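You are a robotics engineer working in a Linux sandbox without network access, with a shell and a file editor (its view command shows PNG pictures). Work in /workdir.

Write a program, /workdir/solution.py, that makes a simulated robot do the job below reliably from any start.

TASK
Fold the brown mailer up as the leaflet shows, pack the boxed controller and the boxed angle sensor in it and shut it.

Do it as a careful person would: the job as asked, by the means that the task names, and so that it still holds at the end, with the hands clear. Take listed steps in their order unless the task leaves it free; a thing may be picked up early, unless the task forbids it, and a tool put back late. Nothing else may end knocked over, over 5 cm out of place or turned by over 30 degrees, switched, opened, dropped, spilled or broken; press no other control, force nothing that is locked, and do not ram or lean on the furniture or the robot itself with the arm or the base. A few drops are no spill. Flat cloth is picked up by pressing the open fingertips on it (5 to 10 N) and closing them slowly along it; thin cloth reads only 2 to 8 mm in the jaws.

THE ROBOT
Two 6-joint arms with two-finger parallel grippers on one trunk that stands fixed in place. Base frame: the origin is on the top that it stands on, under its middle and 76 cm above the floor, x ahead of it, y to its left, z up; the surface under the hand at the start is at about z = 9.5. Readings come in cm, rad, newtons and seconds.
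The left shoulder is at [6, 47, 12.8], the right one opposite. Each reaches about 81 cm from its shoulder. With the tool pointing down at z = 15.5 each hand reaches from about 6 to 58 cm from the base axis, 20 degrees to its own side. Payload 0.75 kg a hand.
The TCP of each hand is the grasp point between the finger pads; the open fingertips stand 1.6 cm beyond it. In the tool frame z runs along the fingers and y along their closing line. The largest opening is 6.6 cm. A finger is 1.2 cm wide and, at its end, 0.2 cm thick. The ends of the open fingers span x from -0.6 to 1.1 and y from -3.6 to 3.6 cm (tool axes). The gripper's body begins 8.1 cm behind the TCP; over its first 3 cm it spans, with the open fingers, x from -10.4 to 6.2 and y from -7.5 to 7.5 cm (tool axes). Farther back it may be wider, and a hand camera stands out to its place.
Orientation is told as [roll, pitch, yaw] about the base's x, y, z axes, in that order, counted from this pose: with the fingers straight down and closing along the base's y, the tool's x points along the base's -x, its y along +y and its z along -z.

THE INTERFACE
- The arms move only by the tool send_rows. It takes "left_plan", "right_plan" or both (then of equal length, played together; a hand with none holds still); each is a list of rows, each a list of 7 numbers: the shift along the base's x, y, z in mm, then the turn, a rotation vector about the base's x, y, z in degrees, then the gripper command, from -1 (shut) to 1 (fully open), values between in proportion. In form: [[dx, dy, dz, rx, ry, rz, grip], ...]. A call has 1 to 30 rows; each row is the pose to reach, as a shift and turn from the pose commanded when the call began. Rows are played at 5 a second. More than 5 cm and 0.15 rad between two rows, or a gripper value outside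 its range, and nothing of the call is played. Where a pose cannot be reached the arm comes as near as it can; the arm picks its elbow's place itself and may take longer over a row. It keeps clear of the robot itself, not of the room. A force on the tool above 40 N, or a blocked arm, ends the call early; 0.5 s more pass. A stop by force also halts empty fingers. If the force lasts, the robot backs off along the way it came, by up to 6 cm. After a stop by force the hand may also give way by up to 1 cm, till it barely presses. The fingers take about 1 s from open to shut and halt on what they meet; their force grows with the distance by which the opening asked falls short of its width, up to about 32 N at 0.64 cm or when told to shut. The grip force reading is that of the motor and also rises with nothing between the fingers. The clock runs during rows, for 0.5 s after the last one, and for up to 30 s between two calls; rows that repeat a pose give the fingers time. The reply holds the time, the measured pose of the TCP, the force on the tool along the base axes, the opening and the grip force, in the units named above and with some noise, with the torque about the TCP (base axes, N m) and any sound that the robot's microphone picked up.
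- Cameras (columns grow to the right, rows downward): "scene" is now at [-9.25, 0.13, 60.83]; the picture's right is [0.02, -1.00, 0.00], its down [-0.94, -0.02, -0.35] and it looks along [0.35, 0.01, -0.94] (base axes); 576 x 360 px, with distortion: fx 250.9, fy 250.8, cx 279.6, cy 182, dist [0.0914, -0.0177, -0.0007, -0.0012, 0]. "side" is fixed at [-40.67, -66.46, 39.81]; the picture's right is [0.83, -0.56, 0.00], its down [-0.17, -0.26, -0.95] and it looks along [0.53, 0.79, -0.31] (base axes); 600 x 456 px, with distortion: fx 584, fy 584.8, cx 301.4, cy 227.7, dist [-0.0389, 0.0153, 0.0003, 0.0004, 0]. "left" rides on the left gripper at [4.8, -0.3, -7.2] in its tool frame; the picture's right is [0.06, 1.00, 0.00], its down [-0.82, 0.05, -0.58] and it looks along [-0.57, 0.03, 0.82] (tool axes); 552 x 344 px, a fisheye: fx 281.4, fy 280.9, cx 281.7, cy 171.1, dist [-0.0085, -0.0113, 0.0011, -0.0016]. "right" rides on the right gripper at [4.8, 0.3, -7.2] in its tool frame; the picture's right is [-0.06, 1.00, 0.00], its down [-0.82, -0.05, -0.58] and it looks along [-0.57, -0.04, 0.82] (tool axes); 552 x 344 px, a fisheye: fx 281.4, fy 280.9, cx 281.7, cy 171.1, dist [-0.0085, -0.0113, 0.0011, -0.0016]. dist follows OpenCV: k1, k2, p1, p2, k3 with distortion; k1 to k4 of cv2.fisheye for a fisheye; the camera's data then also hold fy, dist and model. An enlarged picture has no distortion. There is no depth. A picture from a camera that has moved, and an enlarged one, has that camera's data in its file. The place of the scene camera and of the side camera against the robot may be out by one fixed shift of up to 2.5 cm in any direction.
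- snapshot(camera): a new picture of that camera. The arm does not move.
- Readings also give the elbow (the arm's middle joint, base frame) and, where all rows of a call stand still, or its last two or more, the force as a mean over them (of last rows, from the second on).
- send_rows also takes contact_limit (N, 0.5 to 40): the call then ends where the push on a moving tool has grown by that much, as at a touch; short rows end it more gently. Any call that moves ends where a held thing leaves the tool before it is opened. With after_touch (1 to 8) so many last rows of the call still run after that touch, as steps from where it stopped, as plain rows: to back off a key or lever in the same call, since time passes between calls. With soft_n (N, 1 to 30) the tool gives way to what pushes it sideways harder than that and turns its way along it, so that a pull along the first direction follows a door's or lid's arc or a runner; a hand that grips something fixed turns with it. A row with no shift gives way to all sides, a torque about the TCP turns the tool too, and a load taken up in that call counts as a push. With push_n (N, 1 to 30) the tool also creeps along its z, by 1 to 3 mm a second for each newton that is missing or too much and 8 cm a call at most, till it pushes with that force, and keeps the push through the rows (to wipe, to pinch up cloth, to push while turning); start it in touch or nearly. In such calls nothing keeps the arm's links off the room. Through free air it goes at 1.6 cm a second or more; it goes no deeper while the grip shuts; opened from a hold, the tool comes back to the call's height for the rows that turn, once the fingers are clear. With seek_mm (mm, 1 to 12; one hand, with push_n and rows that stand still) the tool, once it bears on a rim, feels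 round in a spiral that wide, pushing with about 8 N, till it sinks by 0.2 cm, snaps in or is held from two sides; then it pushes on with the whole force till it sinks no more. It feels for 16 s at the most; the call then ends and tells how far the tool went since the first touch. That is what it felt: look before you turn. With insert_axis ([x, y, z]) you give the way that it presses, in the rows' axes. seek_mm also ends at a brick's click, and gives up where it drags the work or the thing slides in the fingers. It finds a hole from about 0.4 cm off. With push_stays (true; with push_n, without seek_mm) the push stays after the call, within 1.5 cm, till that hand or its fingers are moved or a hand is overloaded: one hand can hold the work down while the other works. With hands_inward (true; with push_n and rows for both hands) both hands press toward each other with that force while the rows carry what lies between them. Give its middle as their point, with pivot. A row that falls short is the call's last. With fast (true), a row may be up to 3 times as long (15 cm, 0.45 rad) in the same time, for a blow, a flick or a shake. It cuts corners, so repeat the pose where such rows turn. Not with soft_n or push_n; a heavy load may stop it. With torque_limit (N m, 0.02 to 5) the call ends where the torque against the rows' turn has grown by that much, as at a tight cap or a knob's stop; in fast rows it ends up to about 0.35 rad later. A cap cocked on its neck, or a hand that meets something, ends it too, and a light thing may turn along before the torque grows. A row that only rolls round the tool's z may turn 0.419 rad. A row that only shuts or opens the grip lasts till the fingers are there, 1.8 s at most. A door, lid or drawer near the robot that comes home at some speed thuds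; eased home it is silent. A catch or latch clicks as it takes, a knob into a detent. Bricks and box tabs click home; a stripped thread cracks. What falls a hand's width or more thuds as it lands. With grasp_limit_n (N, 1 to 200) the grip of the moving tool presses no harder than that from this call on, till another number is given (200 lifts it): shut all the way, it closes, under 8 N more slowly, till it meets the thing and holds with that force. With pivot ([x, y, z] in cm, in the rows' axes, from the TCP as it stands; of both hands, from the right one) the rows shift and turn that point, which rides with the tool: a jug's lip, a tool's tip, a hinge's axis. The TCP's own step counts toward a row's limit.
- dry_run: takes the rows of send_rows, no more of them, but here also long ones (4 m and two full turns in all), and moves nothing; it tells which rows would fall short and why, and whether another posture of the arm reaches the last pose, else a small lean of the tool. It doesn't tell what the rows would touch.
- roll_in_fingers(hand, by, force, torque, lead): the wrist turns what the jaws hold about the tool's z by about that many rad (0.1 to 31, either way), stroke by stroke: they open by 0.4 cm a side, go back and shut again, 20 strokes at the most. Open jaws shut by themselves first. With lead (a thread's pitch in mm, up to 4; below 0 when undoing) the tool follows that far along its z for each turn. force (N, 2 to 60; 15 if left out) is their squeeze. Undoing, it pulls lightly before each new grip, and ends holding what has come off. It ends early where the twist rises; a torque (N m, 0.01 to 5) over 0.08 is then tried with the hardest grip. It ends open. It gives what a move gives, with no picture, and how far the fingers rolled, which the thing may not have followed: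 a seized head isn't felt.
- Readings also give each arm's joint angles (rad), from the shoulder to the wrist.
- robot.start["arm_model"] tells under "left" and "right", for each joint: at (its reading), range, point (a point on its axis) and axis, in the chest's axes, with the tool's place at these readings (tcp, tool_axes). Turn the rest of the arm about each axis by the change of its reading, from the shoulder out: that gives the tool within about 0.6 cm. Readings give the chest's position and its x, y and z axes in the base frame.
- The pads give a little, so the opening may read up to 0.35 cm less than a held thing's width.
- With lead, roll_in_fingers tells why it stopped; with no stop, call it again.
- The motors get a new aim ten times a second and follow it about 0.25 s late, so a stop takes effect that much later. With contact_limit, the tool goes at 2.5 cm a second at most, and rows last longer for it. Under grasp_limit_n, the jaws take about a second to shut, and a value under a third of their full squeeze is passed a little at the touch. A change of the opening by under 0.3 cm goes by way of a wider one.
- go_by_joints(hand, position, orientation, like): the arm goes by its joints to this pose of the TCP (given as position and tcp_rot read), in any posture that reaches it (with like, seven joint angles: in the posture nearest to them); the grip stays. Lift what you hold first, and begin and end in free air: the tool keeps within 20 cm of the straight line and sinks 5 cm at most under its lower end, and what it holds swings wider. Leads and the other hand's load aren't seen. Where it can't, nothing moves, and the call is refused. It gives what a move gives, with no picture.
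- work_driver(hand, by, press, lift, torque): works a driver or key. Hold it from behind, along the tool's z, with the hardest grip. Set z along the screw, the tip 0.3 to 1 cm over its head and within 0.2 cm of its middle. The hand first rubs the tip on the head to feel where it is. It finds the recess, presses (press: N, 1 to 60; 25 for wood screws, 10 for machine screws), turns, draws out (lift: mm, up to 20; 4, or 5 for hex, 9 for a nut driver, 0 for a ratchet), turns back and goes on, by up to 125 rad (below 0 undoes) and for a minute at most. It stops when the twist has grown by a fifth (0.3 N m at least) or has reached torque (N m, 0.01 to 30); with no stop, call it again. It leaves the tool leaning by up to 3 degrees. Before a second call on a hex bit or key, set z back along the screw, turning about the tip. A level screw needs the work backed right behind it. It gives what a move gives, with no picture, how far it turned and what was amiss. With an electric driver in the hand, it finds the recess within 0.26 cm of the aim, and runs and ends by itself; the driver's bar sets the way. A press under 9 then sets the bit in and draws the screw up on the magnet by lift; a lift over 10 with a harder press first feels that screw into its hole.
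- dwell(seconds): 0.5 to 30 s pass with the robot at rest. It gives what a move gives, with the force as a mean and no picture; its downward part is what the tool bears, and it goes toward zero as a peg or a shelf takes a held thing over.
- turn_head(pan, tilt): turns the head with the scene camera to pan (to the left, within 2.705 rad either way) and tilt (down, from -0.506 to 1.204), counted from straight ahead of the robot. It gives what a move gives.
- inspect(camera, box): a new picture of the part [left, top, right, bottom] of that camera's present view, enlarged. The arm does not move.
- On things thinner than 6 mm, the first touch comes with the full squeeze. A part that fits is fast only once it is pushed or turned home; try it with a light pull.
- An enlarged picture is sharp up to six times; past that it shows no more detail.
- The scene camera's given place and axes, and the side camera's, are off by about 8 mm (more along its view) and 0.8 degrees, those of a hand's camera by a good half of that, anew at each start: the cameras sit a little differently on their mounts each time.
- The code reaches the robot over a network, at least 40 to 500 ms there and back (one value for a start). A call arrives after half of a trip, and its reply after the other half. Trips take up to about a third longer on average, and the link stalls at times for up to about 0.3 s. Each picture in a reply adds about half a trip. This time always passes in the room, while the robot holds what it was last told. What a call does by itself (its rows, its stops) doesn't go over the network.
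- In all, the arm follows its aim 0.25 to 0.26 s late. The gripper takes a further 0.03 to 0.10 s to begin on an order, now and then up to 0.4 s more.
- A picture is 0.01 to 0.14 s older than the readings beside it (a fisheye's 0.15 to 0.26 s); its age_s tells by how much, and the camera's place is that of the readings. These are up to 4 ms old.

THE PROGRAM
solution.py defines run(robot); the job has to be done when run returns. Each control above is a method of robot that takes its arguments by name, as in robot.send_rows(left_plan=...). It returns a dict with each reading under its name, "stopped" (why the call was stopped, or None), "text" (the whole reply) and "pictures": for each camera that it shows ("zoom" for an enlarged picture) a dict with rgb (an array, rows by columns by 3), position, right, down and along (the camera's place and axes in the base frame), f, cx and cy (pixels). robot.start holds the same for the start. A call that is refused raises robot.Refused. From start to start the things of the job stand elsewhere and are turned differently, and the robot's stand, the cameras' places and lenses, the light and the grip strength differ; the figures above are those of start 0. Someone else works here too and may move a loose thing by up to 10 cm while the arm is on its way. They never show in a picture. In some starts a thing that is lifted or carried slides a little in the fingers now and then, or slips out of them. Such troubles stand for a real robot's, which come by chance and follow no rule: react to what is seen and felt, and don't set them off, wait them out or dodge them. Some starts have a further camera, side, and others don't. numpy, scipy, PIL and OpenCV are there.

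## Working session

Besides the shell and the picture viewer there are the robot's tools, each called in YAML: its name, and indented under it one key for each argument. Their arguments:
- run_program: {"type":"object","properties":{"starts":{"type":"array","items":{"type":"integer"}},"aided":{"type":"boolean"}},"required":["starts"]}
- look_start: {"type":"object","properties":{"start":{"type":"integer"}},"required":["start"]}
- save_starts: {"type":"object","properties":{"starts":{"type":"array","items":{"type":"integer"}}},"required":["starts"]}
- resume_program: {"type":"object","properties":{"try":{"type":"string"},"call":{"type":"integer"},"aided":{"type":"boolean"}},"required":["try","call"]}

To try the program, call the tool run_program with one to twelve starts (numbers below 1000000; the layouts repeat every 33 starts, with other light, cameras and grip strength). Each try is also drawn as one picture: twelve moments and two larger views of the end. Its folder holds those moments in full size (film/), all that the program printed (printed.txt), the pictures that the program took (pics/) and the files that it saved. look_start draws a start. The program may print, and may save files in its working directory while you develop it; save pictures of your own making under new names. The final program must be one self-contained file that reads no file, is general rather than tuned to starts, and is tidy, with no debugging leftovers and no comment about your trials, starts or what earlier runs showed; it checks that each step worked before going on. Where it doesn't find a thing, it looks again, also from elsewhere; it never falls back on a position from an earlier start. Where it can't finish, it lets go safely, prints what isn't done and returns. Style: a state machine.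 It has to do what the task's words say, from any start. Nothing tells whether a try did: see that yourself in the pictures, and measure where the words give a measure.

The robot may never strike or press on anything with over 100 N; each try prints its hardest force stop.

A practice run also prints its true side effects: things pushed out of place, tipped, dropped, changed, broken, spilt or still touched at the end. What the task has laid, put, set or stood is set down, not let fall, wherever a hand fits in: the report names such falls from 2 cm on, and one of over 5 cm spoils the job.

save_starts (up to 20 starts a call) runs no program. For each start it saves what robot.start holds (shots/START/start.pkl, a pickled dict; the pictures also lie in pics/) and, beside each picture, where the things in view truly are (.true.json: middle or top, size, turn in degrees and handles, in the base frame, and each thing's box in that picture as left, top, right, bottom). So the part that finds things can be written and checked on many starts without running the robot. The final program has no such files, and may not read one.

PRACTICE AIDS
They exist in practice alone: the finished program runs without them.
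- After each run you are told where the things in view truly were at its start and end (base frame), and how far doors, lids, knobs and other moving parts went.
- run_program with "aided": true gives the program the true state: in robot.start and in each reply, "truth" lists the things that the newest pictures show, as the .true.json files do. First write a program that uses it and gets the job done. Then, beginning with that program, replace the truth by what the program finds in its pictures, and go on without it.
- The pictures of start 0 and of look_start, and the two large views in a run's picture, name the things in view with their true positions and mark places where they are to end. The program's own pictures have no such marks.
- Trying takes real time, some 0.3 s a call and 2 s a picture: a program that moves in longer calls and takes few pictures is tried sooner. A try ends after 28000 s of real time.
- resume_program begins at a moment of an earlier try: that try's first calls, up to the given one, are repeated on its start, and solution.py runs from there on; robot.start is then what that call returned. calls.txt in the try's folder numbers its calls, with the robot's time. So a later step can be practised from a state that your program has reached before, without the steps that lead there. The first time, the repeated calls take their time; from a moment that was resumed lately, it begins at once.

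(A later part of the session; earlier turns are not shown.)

```bash
cd /workdir && ls && wc -l src/* dev/*.py && cat src/a_geometry.py
```

```text
dev
pics
runs
shots
solution.py
src
start0
   139 src/a_geometry.py
   262 src/b_vision.py
   228 src/c_arms.py
   110 src/d_eyes.py
   377 src/e_job.py
     5 src/z_run.py
   115 dev/L.py
     8 dev/build.py
    21 dev/cam.py
    58 dev/devtail.py
    22 dev/e.py
    36 dev/fake.py
     8 dev/fr.py
    15 dev/geo.py
    24 dev/kin.py
    93 dev/lib0.py
   101 dev/lib1.py
   129 dev/lib2.py
    22 dev/lk.py
    13 dev/mont.py
    22 dev/ortho.py
   256 dev/sim.py
    16 dev/top.py
     6 dev/tr.py
    20 dev/v.py
  2106 total
"""Folds a roll-end mailer, packs two boxed parts in it and shuts it.

Lengths are in cm and angles in degrees, except joint angles (rad). The mailer's own axes are u (across, to its
right), v (from the front wall to the lid) and w (up from its floor).
"""
import copy

import cv2
import numpy as np
from scipy.optimize import least_squares
from scipy.spatial.transform import Rotation

# ---------------------------------------------------------------- vectors and turns


def vec(*values):
    return np.array(values, float)


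def unit(v):
    return v / np.maximum(np.linalg.norm(v, axis=-1, keepdims=True), 1e-9)


def sin(degrees):
    return np.sin(np.radians(degrees))


def cos(degrees):
    return np.cos(np.radians(degrees))


def wrap(degrees):
    return (degrees + 180) % 360 - 180


def heading(v):
    return float(np.degrees(np.arctan2(v[1], v[0])))


def level(degrees):
    return vec(cos(degrees), sin(degrees), 0)


def turn(rotation_vector):
    return cv2.Rodrigues(np.radians(np.asarray(rotation_vector, float)))[0]


def turn_vector(matrix):
    return np.degrees(Rotation.from_matrix(matrix).as_rotvec())


X, Y, Z = np.eye(3)

# ---------------------------------------------------------------- the mailer

CARD = 0.2
HALF_DEPTH = 4.85
WALL = 6.25
EAR_HINGE = 7.92
SIDE_HINGE = 8.2
LID = 9.45
WING_HINGE = 7.24
SIDES = {'left': -1, 'right': 1}


def make_panels():
    """name: (parent, a point on the hinge, the hinge's axis, the outline on the flat blank)."""
    def mirrored(half):
        return half + [(-u, v) for u, v in reversed(half)]

    panels = {
        'floor': (None, (0, 0), (1, 0), mirrored([(8.2, -4.85), (8.2, 4.85)])),
        'front wall': ('floor', (0, -4.85), (-1, 0), mirrored([(7.92, -11.1), (7.92, -4.85)])),
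        'back wall': ('floor', (0, 4.85), (1, 0), mirrored([(7.92, 4.85), (7.92, 11.1)])),
        'lid': ('back wall', (0, 11.1), (1, 0), mirrored([(7.24, 11.1), (7.24, 20.55)])),
        'tuck flap': ('lid', (0, 20.55), (1, 0),
                      mirrored([(6.75, 20.55), (6.75, 24.3), (6.4, 25.3), (5.6, 25.95), (4.7, 26.15)])),
    }
    ear = [(7.92, 5.15), (12.0, 5.15), (12.35, 5.5), (12.35, 9.45), (9.9, 10.75), (7.92, 10.9)]
    wing = [(7.24, 11.3), (8.3, 11.45), (9.4, 11.9), (10.6, 12.8), (11.6, 13.9), (12.55, 15.3), (12.55, 18.1),
            (7.24, 19.9)]
    for side, s in SIDES.items():
        for part, parent, hinge, outline in (
                ('front ear', 'front wall', 7.92, [(u, -v) for u, v in ear]),
                ('back ear', 'back wall', 7.92, ear),
                ('outer wall', 'floor', 8.2, [(8.2, -4.85), (8.8, -5), (14.45, -5), (14.45, 5), (8.8, 5), (8.2, 4.85)]),
                ('wall top', side + ' outer wall', 14.45, [(14.45, -4.63), (15.02, -4.63), (15.02, 4.63), (14.45, 4.63)]),
                ('inner wall', side + ' wall top', 15.02, [(15.02, -4.63), (21.05, -4.33), (21.05, 4.33), (15.02, 4.63)]),
                ('lid wing', 'lid', 7.24, wing)):
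            panels[f'{side} {part}'] = (parent, (s * hinge, 0), (0, -s), [(s * u, v) for u, v in outline])
    return panels


PANELS = make_panels()
NAMES = list(PANELS)


class Mailer:
    """Where the middle of the mailer's floor is, how the floor is turned and how far each crease is folded."""

    def __init__(self, origin, yaw):
        self.origin = vec(origin[0], origin[1], CARD / 2)
        self.axes = turn(yaw * Z)
        self.fold = dict.fromkeys(NAMES[1:], 0.0)

    @property
    def yaw(self):
        return heading(self.axes[:, 0])

    def at(self, u, v, w=0.0):
        return self.origin + self.axes @ vec(u, v, w)

    def along(self, u, v, w=0.0):
        return self.axes @ vec(u, v, w)

    def frames(self):
        """For each panel, the turn and the shift that take points of the flat blank to where they now are."""
        frames = {'floor': (self.axes, self.origin)}
        for name, (parent, pivot, axis, _) in PANELS.items():
            if parent:
                bend, pivot = turn(self.fold[name] * vec(*axis, 0)), vec(*pivot, 0)
                axes, origin = frames[parent]
                frames[name] = (axes @ bend, origin + axes @ (pivot - bend @ pivot))
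        return frames

    def on(self, name, u, v, w=0.0):
        axes, origin = self.frames()[name]
        return origin + axes @ vec(u, v, w)

    def folded(self, fold):
        other = copy.deepcopy(self)
        other.fold.update(fold)
        return other

    def placed(self, x, y, yaw, lift=0.0):
        other = Mailer((x, y), yaw).folded(self.fold)
        other.origin[2] += lift
        return other
```

```bash
cd /workdir && cat src/c_arms.py
```

```text
# ---------------------------------------------------------------- the arms

HANDS = ('left', 'right')
SHOULDER = {'left': vec(6, 47, 12.8), 'right': vec(6, -47, 12.8)}
JOINT_LOW = vec(-3.0, -1.78, 0.07, -3.0, -1.78, -3.0)
JOINT_HIGH = vec(3.0, 1.19, 3.05, 3.0, 2.15, 3.0)
TOOL_ON_WRIST = np.array([[0, 0, 1.0], [0, 1, 0], [-1, 0, 0]])
TOOL_DOWN = np.diag([-1.0, 1, -1])
FINGERTIP = vec(0.4, 0, 1.62)
OPEN = 6.6


class Failed(Exception):
    """A step did not work."""


class Pose:
    """The point between the fingertips, the tool's axes and the opening of the jaws (below 0: squeezing)."""

    def __init__(self, tip, axes, opening):
        self.tip, self.axes, self.opening = tip, axes, opening

    @property
    def tcp(self):
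        return self.tip - self.axes @ FINGERTIP

    def shifted(self, shift):
        return Pose(self.tip + shift, self.axes, self.opening)

    def opened(self, opening):
        return Pose(self.tip, self.axes, opening)

    def back(self, distance):
        return self.shifted(-distance * self.axes[:, 2])

    def at_height(self, z):
        return self.shifted((z - self.tip[2]) * Z)

    def turned(self, rotation, about):
        return Pose(about + rotation @ (self.tip - about), rotation @ self.axes, self.opening)

    def toward(self, other, t):
        return Pose(self.tip + t * (other.tip - self.tip), turn(t * turn_vector(other.axes @ self.axes.T)) @ self.axes,
                    self.opening + t * (other.opening - self.opening))


def tool_axes(fingers, bulk):
    """The fingers point one way, and the bulky side of the hand, toward which its camera looks, about another."""
    fingers = unit(fingers)
    back = unit((bulk @ fingers) * fingers - bulk)
    return np.stack([back, np.cross(fingers, back), fingers], 1)


def slant(toward, tilt):
    """The direction that points down, tilted toward a heading."""
    return sin(tilt) * level(toward) - cos(tilt) * Z


def about(axis, radians):
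    return cv2.Rodrigues(axis * radians)[0]


def forward(hand, q):
    """The TCP and the tool's axes at these joint angles."""
    s = SIDES[hand]
    axes = about(Z, s * q[0]) @ about(Y, q[1])
    elbow = SHOULDER[hand] + axes @ vec(6, 0, 30)
    axes = axes @ about(Y, q[2] - np.pi / 2)
    wrist = elbow + 30 * axes[:, 0]
    axes = axes @ about(X, s * q[3]) @ about(Y, q[4]) @ about(X, s * q[5])
    return wrist + 20 * axes[:, 0], axes @ TOOL_ON_WRIST


def inverse(hand, tcp, axes, near=None):
    """Joint angles for a pose: the posture nearest to `near`, else the one with the wrist bent down."""
    s = SIDES[hand]
    span = tcp - 20 * axes[:, 2] - SHOULDER[hand]
    azimuth, distance, upper = np.arctan2(span[1], span[0]), np.linalg.norm(span), np.hypot(6, 30)
    if not 3 < distance < upper + 30:
        return None
    rise = np.arcsin(span[2] / distance) + np.arccos((upper ** 2 + distance ** 2 - 900) / (2 * upper * distance))
    shoulder = np.arctan2(30, 6) - rise
    elbow = np.pi - np.arccos((upper ** 2 + 900 - distance ** 2) / (60 * upper)) + np.arctan2(6, 30)
    rest = (about(Z, azimuth) @ about(Y, shoulder + elbow - np.pi / 2)).T @ axes @ TOOL_ON_WRIST.T
    twist, bend, roll = np.arctan2(rest[1, 0], -rest[2, 0]), np.arccos(np.clip(rest[0, 0], -1, 1)), np.arctan2(*rest[0, 1:])
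    q = vec(s * azimuth, shoulder, elbow, s * twist, bend, s * roll)
    flipped = (q * [1, 1, 1, 1, -1, 1] + np.pi * vec(1, 1, 1, 2, 1, 2)) % (2 * np.pi) - np.pi
    return flipped if near is not None and abs(flipped - near).sum() < abs(q - near).sum() else q


class Arm:
    """One arm: what it was told, where it truly is, and how to lead it so that sag and friction cancel."""

    def __init__(self, hand, reply):
        self.hand = hand
        self.zero = np.zeros(6)
        self.drift = np.zeros(6)
        self.read(reply)
        self.anchor(forward(hand, self.joints), OPEN)

    def read(self, reply):
        def get(name):
            return np.array(reply[f'{self.hand}_{name}'], float)

        rough = np.delete(get('joint angles'), 2)
        fine = inverse(self.hand, get('position'), Rotation.from_euler('xyz', get('tcp_rot')).as_matrix() @ TOOL_DOWN, rough)
        self.joints = rough if fine is None or abs(fine - rough).max() > 0.05 else fine
        self.width, self.force = float(get('grip_width')), get('ft_force')

    def pose_at(self, joints, opening):
        tcp, axes = forward(self.hand, joints + self.zero)
        return Pose(tcp + axes @ FINGERTIP, axes, opening)

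    @property
    def pose(self):
        return self.pose_at(self.joints, self.width)

    def calibrate(self, zero):
        self.zero = zero
        self.aim = self.pose_at(self.aim_joints, self.aim.opening)

    def joints_for(self, pose, near=None):
        """The joint readings at which the hand truly has this pose, or None where it is out of reach."""
        q = inverse(self.hand, pose.tcp, pose.axes, near)
        return None if q is None or (q - self.zero < JOINT_LOW).any() or (q - self.zero > JOINT_HIGH).any() else q - self.zero

    def slack(self, q):
        """How far each joint sags from its command, and how far friction lets it stay off that."""
        tcp, axes = forward(self.hand, q)
        radius = np.linalg.norm((tcp - 10 * axes[:, 2] - SHOULDER[self.hand])[:2])
        return vec(0, 0.5 * radius, 4.5, -1.5, 3, 0) / 1000, vec(3, 5 + 0.27 * radius, 8.5, 2.5, 4, 3) / 1000

    def anchor(self, command, opening):
        self.command, self.aim_joints = command, self.joints
        self.aim = self.pose_at(self.joints, opening)
        told = inverse(self.hand, *command, self.joints)
        sag, friction = self.slack(self.joints)
        self.way = np.zeros(6) if told is None else np.clip((sag + told - self.joints) / friction, -1, 1)

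    def lead(self, pose):
        """Takes a pose as the next aim and gives the TCP and axes to command for it."""
        q = self.joints_for(pose, self.aim_joints)
        if q is None or abs(q - self.aim_joints).max() > 1.2:
            raise Failed(f'the {self.hand} hand cannot reach {np.round(pose.tip, 1)}')
        self.way = np.clip(self.way + (q - self.aim_joints) / 0.002, -1, 1)
        self.aim, self.aim_joints = pose, q
        sag, friction = self.slack(q)
        self.command = forward(self.hand, q - sag - self.drift + friction * self.way)
        return self.command


class Hands:
    """Moves both arms along true poses."""

    def __init__(self, robot):
        self.robot = robot
        self.arms = {hand: Arm(hand, robot.start) for hand in HANDS}
        self.heard = ''

    def __getitem__(self, hand):
        return self.arms[hand]

    def take(self, reply):
        for arm in self.arms.values():
            arm.read(reply)
        self.heard += reply['text']

    def reset(self, hand):
        """Makes the commanded pose known again; the hand must be in free air."""
        arm = self.arms[hand]
        tcp, axes = forward(hand, arm.joints)
        self.take(self.robot.go_by_joints(hand=hand, position=tcp.tolist(), like=np.insert(arm.joints, 2, 0).tolist(),
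                                          orientation=Rotation.from_matrix(axes @ TOOL_DOWN).as_euler('xyz').tolist()))
        arm.anchor((tcp, axes), arm.aim.opening)

    def move(self, speed=2.5, hold=0, free=True, fast=False, **paths):
        """Leads each named hand through its pose or poses, at most `speed` cm a row; `free` if nothing is touched."""
        paths = {hand: path if isinstance(path, list) else [path] for hand, path in paths.items()}
        rows = {hand: [self.arms[hand].aim] for hand in paths}
        for i in range(max(map(len, paths.values()))):
            legs = {hand: (rows[hand][-1], path[min(i, len(path) - 1)]) for hand, path in paths.items()}
            count = max(max(np.linalg.norm(b.tip - a.tip) / speed, abs(b.opening - a.opening) / 1.5, 0.5,
                            np.linalg.norm(turn_vector(b.axes @ a.axes.T)) / (12 if fast else 5.5)) for a, b in legs.values())
            count = int(np.ceil(count - 1e-6))
            for hand, (a, b) in legs.items():
                rows[hand] += [a.toward(b, (k + 1) / count) for k in range(count)]
        rows = {hand: poses[1:] + poses[-1:] * hold for hand, poses in rows.items()}
        for hand, poses in rows.items():
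            trial = copy.deepcopy(self.arms[hand])
            for pose in poses:
                trial.lead(pose)
        for first in range(0, len(next(iter(rows.values()))), 30):
            self.play({hand: poses[first:first + 30] for hand, poses in rows.items()}, free, fast)

    def play(self, rows, free, fast):
        plans, before = {}, {hand: self.arms[hand].joints for hand in rows}
        for hand, poses in rows.items():
            arm = self.arms[hand]
            origin, start_axes = arm.command
            plans[hand + '_plan'] = [
                [*(10 * (tcp - origin)).tolist(), *turn_vector(axes @ start_axes.T).tolist(),
                 float(np.clip(2 * pose.opening / OPEN - 1, -1, 1))] for pose in poses for tcp, axes in [arm.lead(pose)]]
        reply = self.robot.send_rows(**plans, fast=fast)
        self.take(reply)
        for hand in rows:
            arm = self.arms[hand]
            if reply['stopped']:
                arm.anchor(forward(hand, arm.joints), arm.aim.opening)
            elif free:
                arm.drift += 0.35 * (arm.joints - arm.aim_joints) * (abs(arm.joints - before[hand]) > 0.004)
        if reply['stopped']:
            raise Failed(f'the move was stopped: {reply["stopped"]}')

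    def swing(self, hand, goal):
        """The poses along which a hand gets to a goal by turning each joint evenly."""
        arm = self.arms[hand]
        end = arm.joints_for(goal)
        if end is None:
            raise Failed(f'the {hand} hand cannot reach {np.round(goal.tip, 1)}')
        fine = [arm.pose_at(arm.aim_joints + t * (end - arm.aim_joints), goal.opening) for t in np.linspace(0, 1, 41)]
        effort = np.cumsum([0] + [max(np.linalg.norm(b.tip - a.tip) / 4.6, np.linalg.norm(turn_vector(b.axes @ a.axes.T)) / 11)
                                  for a, b in zip(fine, fine[1:])])
        shares = np.interp(np.linspace(0, effort[-1], int(effort[-1]) + 2)[1:], effort, np.linspace(0, 1, 41))
        return [arm.pose_at(arm.aim_joints + t * (end - arm.aim_joints), goal.opening) for t in shares[:-1]] + [goal]

    def travel(self, **goals):
        self.move(speed=5, hold=1, fast=True, **{hand: self.swing(hand, goal) for hand, goal in goals.items()})
```

```bash
cd /workdir && cat src/e_job.py src/z_run.py
```

```text
# ---------------------------------------------------------------- the job

HIGH = 24.0
SHUT = -0.7
PARKED = {'left': Pose(vec(19, 31, HIGH), tool_axes(-Z, -Y), OPEN), 'right': Pose(vec(14, -10, 22), tool_axes(-Z, X), OPEN)}
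SURVEY = {'left': ((0, 0, -90), (-10, 35, 180), (-20, 35, 60), (0, 0, 0)), 'right': ((90, 10, 90), (100, 35, 0), (80, 35, 170))}


class Job:
    """The states of the job. Each is a method that does one step, checks it and gives the name of the next state."""

    def __init__(self, robot):
        self.robot = robot
        self.hands = Hands(robot)
        self.eyes = Eyes(robot, self.hands)
        self.mailer = None
        self.edge = None
        self.hold = None
        self.side = None

    def look(self, **how):
        self.mailer = self.eyes.look(self.mailer, **how)
        return self.mailer

    def rise(self, hand):
        self.hands.move(speed=3.5, **{hand: self.above(hand, self.hands[hand].aim)})

    def above(self, hand, pose):
        """The pose lifted clear of the mailer, and straightened or drawn toward the shoulder if the arm needs that."""
        pose = pose.at_height(max(pose.tip[2], HIGH if hand == 'left' else 14))
        if hand == 'left':
            pose = pose.shifted(max(0, 17 - pose.tip[1], 17 - pose.back(12).tip[1]) * Y)
        for _ in range(40):
            joints = self.hands[hand].joints_for(pose)
            if np.linalg.norm(pose.back(21.6).tip - SHOULDER[hand]) > 58.5:
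                pose = pose.shifted(0.5 * SIDES[hand] * -Y)
            elif joints is None or joints[4] > JOINT_HIGH[4] - 0.08:
                pose = pose.turned(turn(2 * unit(np.cross(Z, pose.axes[:, 2]))), pose.tip)
        return pose

    def park(self, hand):
        self.approach(hand, PARKED[hand])

    def wake(self):
        for hand in HANDS:
            self.hands.reset(hand)
        self.hands.move(speed=3.5, **{hand: self.hands[hand].aim.shifted(-7 * X + Z) for hand in HANDS})
        self.hands.travel(**PARKED)
        self.hands.take(self.robot.turn_head(pan=0.15, tilt=1.2))
        return 'survey'

    def survey(self):
        """Finds the flat blank, and uses it as the target by which to calibrate the cameras and the arms."""
        eyes = self.eyes
        eyes.scene_fix = (np.zeros(3), np.zeros(3))
        wide = eyes.wide()
        blank = search(Mailer((9, 19), -90), wide, 15, 180)
        close = eyes.close(np.array([blank.at(u, v) for u, v in ((22, 6), (22, -6), (-22, 6), (-22, -6), (0, 28), (0, -13))]))
        placed, _, agree, share = eyes.place_camera(blank, close, blank.origin, [np.zeros(3)])
        if share < 0.7 or agree < 150:
            raise Failed('the flat blank is not to be found')
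        shots, shifts, middle = [], {hand: [] for hand in HANDS}, blank.at(0, 4) * [1, 1, 0]
        for hand in HANDS:
            for toward, tilt, bulk in SURVEY[hand]:
                self.hands.travel(**{hand: self.viewpoint(hand, middle, tool_axes(slant(toward, tilt), level(bulk)))})
                arm, given = self.hands[hand], eyes.snapshot(hand)
                shift = mount_shift(given, *forward(hand, arm.joints))
                shifts[hand] += [] if shift is None else [shift]
                pose = arm.pose
                guess = eyes.mounted(hand, given, arm.joints, arm.zero, eyes.mount[hand])
                seen, covariance, agree, share = eyes.place_camera(blank, guess, pose.tip, [a * pose.axes[:, 2] for a in (0, -6, 6)])
                if share > 0.7 and agree > 70:
                    weight = np.linalg.cholesky(np.linalg.inv(covariance + np.diag([0.06] * 3 + [0.25] * 3) ** 2)).T
                    shots.append((hand, arm.joints, given, seen, pose.tip, weight))
            self.park(hand)
        if min(sum(shot[0] == hand for shot in shots) for hand in HANDS) < 2:
            raise Failed('the hands did not get a good view of the blank')
        self.mailer = before = eyes.solve(blank, (close, placed), shots, shifts)
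        if np.linalg.norm(self.look().origin - before.origin) > 0.4:
            raise Failed('the blank was moved meanwhile')
        self.edge = table_edge(eyes.wide())
        return 'bring_to_edge'

    def viewpoint(self, hand, target, axes):
        """A pose within reach from which the hand's camera looks at the target, or as near to it as may be."""
        sight = axes @ unit(vec(-0.45, 0, 0.9))
        tip = target + 13 * sight / sight[2]
        tip[:2] = np.clip(tip[:2], (-8, 14), (22, 28)) if hand == 'left' else np.clip(tip[:2], (12, -5), (17, 14))
        pose = Pose(tip, axes, OPEN)
        while np.linalg.norm(pose.back(21.6).tip - SHOULDER[hand]) > 57:
            pose = pose.shifted(-Y)
        return pose

    # ---- holding the mailer

    def approach(self, hand, pose):
        """Goes over the mailer to a pose beside or above it."""
        self.rise(hand)
        route = self.hands.swing(hand, self.above(hand, pose))
        self.hands.move(speed=5, hold=1, fast=True, **{hand: [self.above(hand, step) for step in route]})

    def wall_pose(self, hand, mailer, name, along, bulk, lean=0, depth=3.0):
        """The pose that holds a standing wall from above, `along` its top from the middle."""
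        axes, _ = mailer.frames()[name]
        if name == 'front wall':
            tip, down, run = mailer.on(name, along, -HALF_DEPTH - WALL + depth), axes[:, 1], axes[:, 0]
        else:
            s = SIDES[name.split()[0]]
            tip, down, run = mailer.on(name, s * (SIDE_HINGE + WALL - depth), along, 0.28), -s * axes[:, 0], axes[:, 1]
        return Pose(tip, tool_axes(cos(lean) * down + sin(lean) * run, bulk * run), SHUT)

    def take_hold(self, hand, name, along, bulk, lean=0):
        def pose():
            return self.wall_pose(hand, self.mailer, name, along, bulk, lean)

        self.approach(hand, pose().back(6).opened(3.6))
        self.look()
        self.hands.move(**{hand: [pose().back(6).opened(3.6), pose().opened(3.6)]})
        self.hands.move(hold=2, free=False, **{hand: pose()})
        self.note_hold(hand, name)

    def note_hold(self, hand, name):
        SHOW('hold', hand)
        if self.hands[hand].width < 0.07:
            raise Failed(f'the {hand} hand has not got the {name}')
        axes, origin = self.mailer.frames()[name]
        pose = self.hands[hand].pose
        self.hold = (hand, name, Pose((pose.tip - origin) @ axes, axes.T @ pose.axes, SHUT))

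    def holding(self, mailer):
        """Where the holding hand must be for the mailer to lie like this."""
        _, name, local = self.hold
        axes, origin = mailer.frames()[name]
        return Pose(origin + axes @ local.tip, axes @ local.axes, SHUT)

    def carry(self, path, speed=2.0):
        self.hands.move(speed=speed, free=False, **{self.hold[0]: [self.holding(mailer) for mailer in path]})
        self.mailer = path[-1]

    def slide(self, *stations):
        """Slides the held mailer through stations (x, y, yaw, fold of the front wall), turning as the yaws count."""
        def lying(station, lift):
            return self.mailer.placed(*station[:3], lift).folded({'front wall': station[3]})

        first = stations[0][2]
        path, here = [], vec(*self.mailer.origin[:2], first + wrap(self.mailer.yaw - first), self.mailer.fold['front wall'])
        for station in stations:
            station = np.r_[station, here[len(station):]]
            count = int(abs(station - here)[2:].max() / 5) + 1
            path += [lying(here + (station - here) * k / count, 0.15) for k in range(count + 1)]
            here = station
        self.carry(path + [lying(here, 0)])

    def let_go(self):
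        hand = self.hold[0]
        pose = self.holding(self.mailer.placed(*self.mailer.origin[:2], self.mailer.yaw))
        self.hands.move(free=False, **{hand: [pose, pose.opened(0.6), pose.opened(1.6), pose.opened(3.2), pose.opened(3.2).back(5.5)]})
        self.hold = None
        self.rise(hand)

    def press(self, hand, pose, depth):
        """Comes down on card that lies on the table until the arm gives by about that much."""
        arm = self.hands[hand]
        self.hands.move(**{hand: pose.shifted(1.2 * Z)})
        for _ in range(4):
            self.hands.move(speed=0.5, free=False, hold=1, **{hand: pose.shifted(-depth * Z)})
            SHOW('press', hand)
            if arm.pose.tip[2] - arm.aim.tip[2] > 0.55 * depth:
                return
            pose = pose.shifted(-0.15 * Z)
        raise Failed(f'the {hand} hand felt nothing under it')

    # ---- front and back wall

    def front_grip(self):
        return -3.0 if self.mailer.yaw > -90 else 3.0

    def way_to_edge(self):
        return vec(self.edge, 20, CARD / 2) - self.mailer.at(self.front_grip(), -6.4)

    def bring_to_edge(self):
        """Drags the blank under a fingertip until its front wall juts over the table's edge."""
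        way = self.way_to_edge()
        if abs(way[0]) < 1.2 * abs(sin(self.mailer.yaw)) and abs(way[1]) < 3:
            return 'fold_front'
        axes = tool_axes(-Z, -Y)
        self.approach('left', Pose(self.mailer.at(0, 3.5, 0.1), axes, SHUT))
        self.look()
        self.press('left', Pose(self.mailer.at(0, 3.5, 0.1), axes, SHUT), 0.25)
        way = self.way_to_edge()
        end = self.hands['left'].aim.shifted(way + 0.5 * unit(way))
        self.hands.move(speed=1.2, free=False, hold=1, left=end)
        SHOW('dragged', 'left')
        self.mailer = self.mailer.placed(*(self.mailer.origin + way)[:2], self.mailer.yaw)
        self.hands.move(free=False, left=end.shifted(-0.5 * unit(way) + 2 * Z))
        self.rise('left')
        self.look()
        return 'bring_to_edge'

    def fold_front(self):
        """Takes the overhanging front wall, creases it well past upright and swings the lid end over the edge."""
        u = self.front_grip()

        def grip():
            return self.wall_pose('left', self.mailer.folded({'front wall': 45}), 'front wall', u, 1)

        def beside(v):
            return Pose(self.mailer.at(u, v, 0.2), grip().axes, OPEN)

        self.approach('left', beside(-10.8))
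        self.look()
        if abs(self.way_to_edge()[0]) > 1.8:
            return 'bring_to_edge'
        self.hands.move(left=[beside(-10.8).shifted(6 * Z), beside(-10.8)])
        self.hands.move(speed=1, free=False, hold=3, left=[beside(-7.1), grip().opened(0.8), grip()])
        self.mailer = self.mailer.folded({'front wall': 45})
        self.note_hold('left', 'front wall')
        flat = self.mailer.placed(*self.mailer.origin[:2], self.mailer.yaw, 0.6)
        self.carry([flat.folded({'front wall': angle}) for angle in range(45, 91, 5)])
        self.look(loose={'front wall': 4}, held=True)
        self.note_hold('left', 'front wall')
        self.slide((3, 19.5, -90), (3, 19.5, -90, 141), (3, 19.5, -90, 100), (3, 19.5, 30), (min(9.5, self.edge + 22), 22.5, 90, 72))
        self.let_go()
        self.look(loose={'front wall': 15})
        return 'fold_back'

    def fold_back(self):
        """The right hand pins a side flap while the left one swings lid and back wall over and lets them return."""
        def pin():
            return Pose(self.mailer.at(-16.5, 1.5, 0.2), tool_axes(slant(145, 38), level(55)), SHUT)

        def under(angle):
            ahead = self.mailer.yaw - 90
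            tip = self.mailer.folded({'back wall': angle}).on('tuck flap', -4, 24, -0.5)
            return Pose(tip, tool_axes(slant(ahead, np.interp(angle, (70, 145), (45, 5))), level(ahead)), SHUT)

        self.approach('left', under(0).shifted(self.mailer.along(0, 4.5)))
        self.approach('right', pin())
        self.look()
        self.press('right', pin(), 0.8)
        outside = under(0).shifted(self.mailer.along(0, 4.5))
        self.hands.move(speed=3.5, left=[outside.shifted(4 * Z), outside.shifted(-3.7 * Z)])
        self.hands.move(speed=1.8, free=False, hold=1, left=[under(angle) for angle in np.r_[-11:160:5]])
        SHOW('back over')
        self.hands.move(speed=2.2, free=False, left=[under(angle) for angle in np.r_[150:59:-5]] + [under(60).back(4)])
        self.hands.move(free=False, right=pin().back(4))
        self.park('right')
        self.rise('left')
        self.mailer = self.mailer.folded({'back wall': 73})
        self.look(loose={'back wall': 15, 'lid': 6, 'tuck flap': 4})
        return 'turn_to_left_side'

    # ---- the side walls

    def turn_to_left_side(self):
        self.take_hold('left', 'front wall', 3, -1)
        rest = self.mailer.fold['front wall']
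        self.slide((7.5, 18, 40, 95), (7.5, 16.3, -8), (7.5, 16.3, -8, 84))
        self.let_go()
        self.mailer = self.mailer.folded({'front wall': rest})
        self.side = 'left'
        return 'hold_for_side'

    def hold_for_side(self):
        self.park('left')
        if self.side == 'left':
            self.take_hold('right', 'front wall', 4, 1, -4)
        else:
            self.take_hold('right', 'left outer wall', -1.5, -1, -8)
        if self.side == 'left':
            self.slide((*self.mailer.origin[:2], self.mailer.yaw, 82))
        self.hands.move(speed=0.5, free=False, right=self.hands['right'].aim.shifted(-1.1 * Z))
        SHOW('bear', 'right')
        self.look(loose={'front wall': 5})
        return 'fold_ears'

    def ear_pose(self, wall, angle):
        """The open hand astride an ear, with the outer fingertip on it."""
        s, k = SIDES[self.side], 1 if wall == 'back' else -1
        name = f'{self.side} {wall} ear'
        tip = self.mailer.folded({name: angle}).on(name, s * (EAR_HINGE + 2.5), k * (HALF_DEPTH + 1.6), -0.35)
        swing = np.interp(angle, (50, 130), (0, 20)) if wall == 'back' else 0
        axes = tool_axes(slant(heading(self.mailer.along(-s * cos(swing), sin(swing))), 54), Z)
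        return Pose(tip + 1.8 * k * s * axes[:, 1], axes, 3.6)

    def fold_ears(self):
        away = self.mailer.along(SIDES[self.side] * 6, 0, 2)
        for wall in ('front', 'back'):
            start = self.ear_pose(wall, -35)
            if wall == 'front':
                self.approach('left', start.shifted(away))
            self.hands.move(speed=3, left=[start.shifted(away), start])
            self.hands.move(speed=0.8, free=False, hold=1, left=[self.ear_pose(wall, angle) for angle in np.r_[-15:151:15]])
            SHOW('ear')
            self.hands.move(speed=1.2, free=False, left=[self.ear_pose(wall, angle) for angle in np.r_[130:49:-20]]
                            + [self.ear_pose(wall, 50).shifted(away)])
            self.mailer = self.mailer.folded({f'{self.side} {wall} ear': 72})
            self.look(loose={f'{self.side} {wall} ear': 20, f'{wall} wall': 5}, hands=['left'])
        return 'raise_side'

    def across(self, inner, outer):
        """The pose with its two fingertips at these points (u, w) of the side in hand."""
        s = SIDES[self.side]
        inner, outer = self.mailer.at(s * inner[0], 0, inner[1]), self.mailer.at(s * outer[0], 0, outer[1])
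        fingers = np.cross(inner - outer, self.mailer.along(0, s))
        return Pose((inner + outer) / 2, tool_axes(fingers * -np.sign(fingers[2]), self.mailer.along(0, -1)), np.linalg.norm(inner - outer))

    def raise_side(self):
        """Lifts the mailer a little to get a finger under the side flap, and swings that flap upright."""
        def scoop(u, w):
            return self.across((u - OPEN * cos(45), w + OPEN * sin(45)), (u, w))

        def arc(angle):
            return scoop(SIDE_HINGE + 11 * cos(angle) + 0.1 * sin(angle), 11 * sin(angle) - 0.1 * cos(angle))

        down = self.hands['right'].aim
        self.hands.move(speed=3.5, left=[scoop(25, 7), scoop(25, 0.9)])
        self.hands.move(speed=1, free=False, right=down.shifted(5 * Z))
        self.hands.move(speed=1.5, free=False, left=[scoop(19.3, 0.9), scoop(19.1, 2.2)])
        self.hands.move(speed=1, free=False, right=self.holding(self.mailer).shifted(-1.2 * Z))
        self.hands.move(speed=1.5, free=False, left=[arc(angle) for angle in np.r_[15:96:8]])
        SHOW('up')
        self.hands.move(speed=2, free=False, left=[arc(angle) for angle in np.r_[85:34:-10]] + [arc(35).back(5)])
        self.mailer = self.mailer.folded({f'{self.side} outer wall': 47})
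        self.look(loose={f'{self.side} outer wall': 20}, hands=['left'])
        return 'roll_side'

    def roll_side(self):
        """One finger rolls the flap over the ears, the other backs the outer wall, and a squeeze locks the tab."""
        side, s = self.side, SIDES[self.side]

        def finger(outer, top, inner):
            fold = {f'{side} outer wall': outer, f'{side} wall top': top, f'{side} inner wall': inner}
            local = (self.mailer.folded(fold).on(f'{side} inner wall', s * 18.4, 0, -0.2) - self.mailer.origin) @ self.mailer.axes
            return vec(s * local[0], local[2])

        def push(outer, top, inner, tilt, opening):
            point = finger(outer, top, inner)
            return self.across(point, point + opening * vec(cos(tilt), -sin(tilt)))

        def straddle(inner, height):
            return self.across(finger(90, 90, inner), (SIDE_HINGE + 0.15, height))

        if side == 'left':
            hinge = self.mailer.at(0, -HALF_DEPTH)
            upright = turn((self.mailer.fold['front wall'] - 90) * self.mailer.along(1, 0))
            self.hands.move(speed=0.5, free=False, right=self.hands['right'].aim.turned(upright, hinge - 1.1 * Z))
            self.mailer = self.mailer.folded({'front wall': 90})
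            self.look()
        start = push(25, 0, 0, 45, 0.3)
        self.hands.move(left=[start.shifted(self.mailer.along(s * 5, 0, 1.5)), start])
        path = [push(angle, 0, 0, 45, 0.3) for angle in (40, 55, 70, 82)]
        path += [push(92, 5, 5, 45, 1.5), push(92, 30, 6, 45, 3), push(92, 55, 7, 42, 4.5), push(92, 80, 8, 36, 5.6)]
        path += [straddle(10, 3.2), straddle(25, 3.2), straddle(40, 3.2), straddle(55, 3.1), straddle(70, 2.9), straddle(82, 2.8)]
        self.hands.heard = ''
        self.hands.move(speed=1, free=False, left=path)
        SHOW('rolled')
        self.mailer = self.mailer.folded({f'{side} {part}': 90 for part in ('outer wall', 'wall top', 'inner wall', 'front ear', 'back ear')})
        self.hands.move(speed=1, free=False, hold=3, left=self.wall_pose('left', self.mailer, f'{side} outer wall', 0, -1, depth=3.5))
        SHOW('squeezed')
        self.let_go()
        self.park('right')
        self.note_hold('left', f'{side} outer wall')
        self.look(loose={'front wall': 10, 'back wall': 10}, held=True)
        return 'turn_to_right_side' if side == 'left' else 'turn_to_pack'

    def turn_to_right_side(self):
        self.slide((8, 17, 0), (8, 17, 100), (9.5, 14, 145))
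        self.let_go()
        self.side = 'right'
        return 'hold_for_side'

    def turn_to_pack(self):
        self.slide((10, 16, 130), (12, 12, 0))
        self.let_go()
        return 'done'


def run(robot):
    job, state = Job(robot), 'wake'
    while state != 'done':
        state = getattr(job, state)()
```

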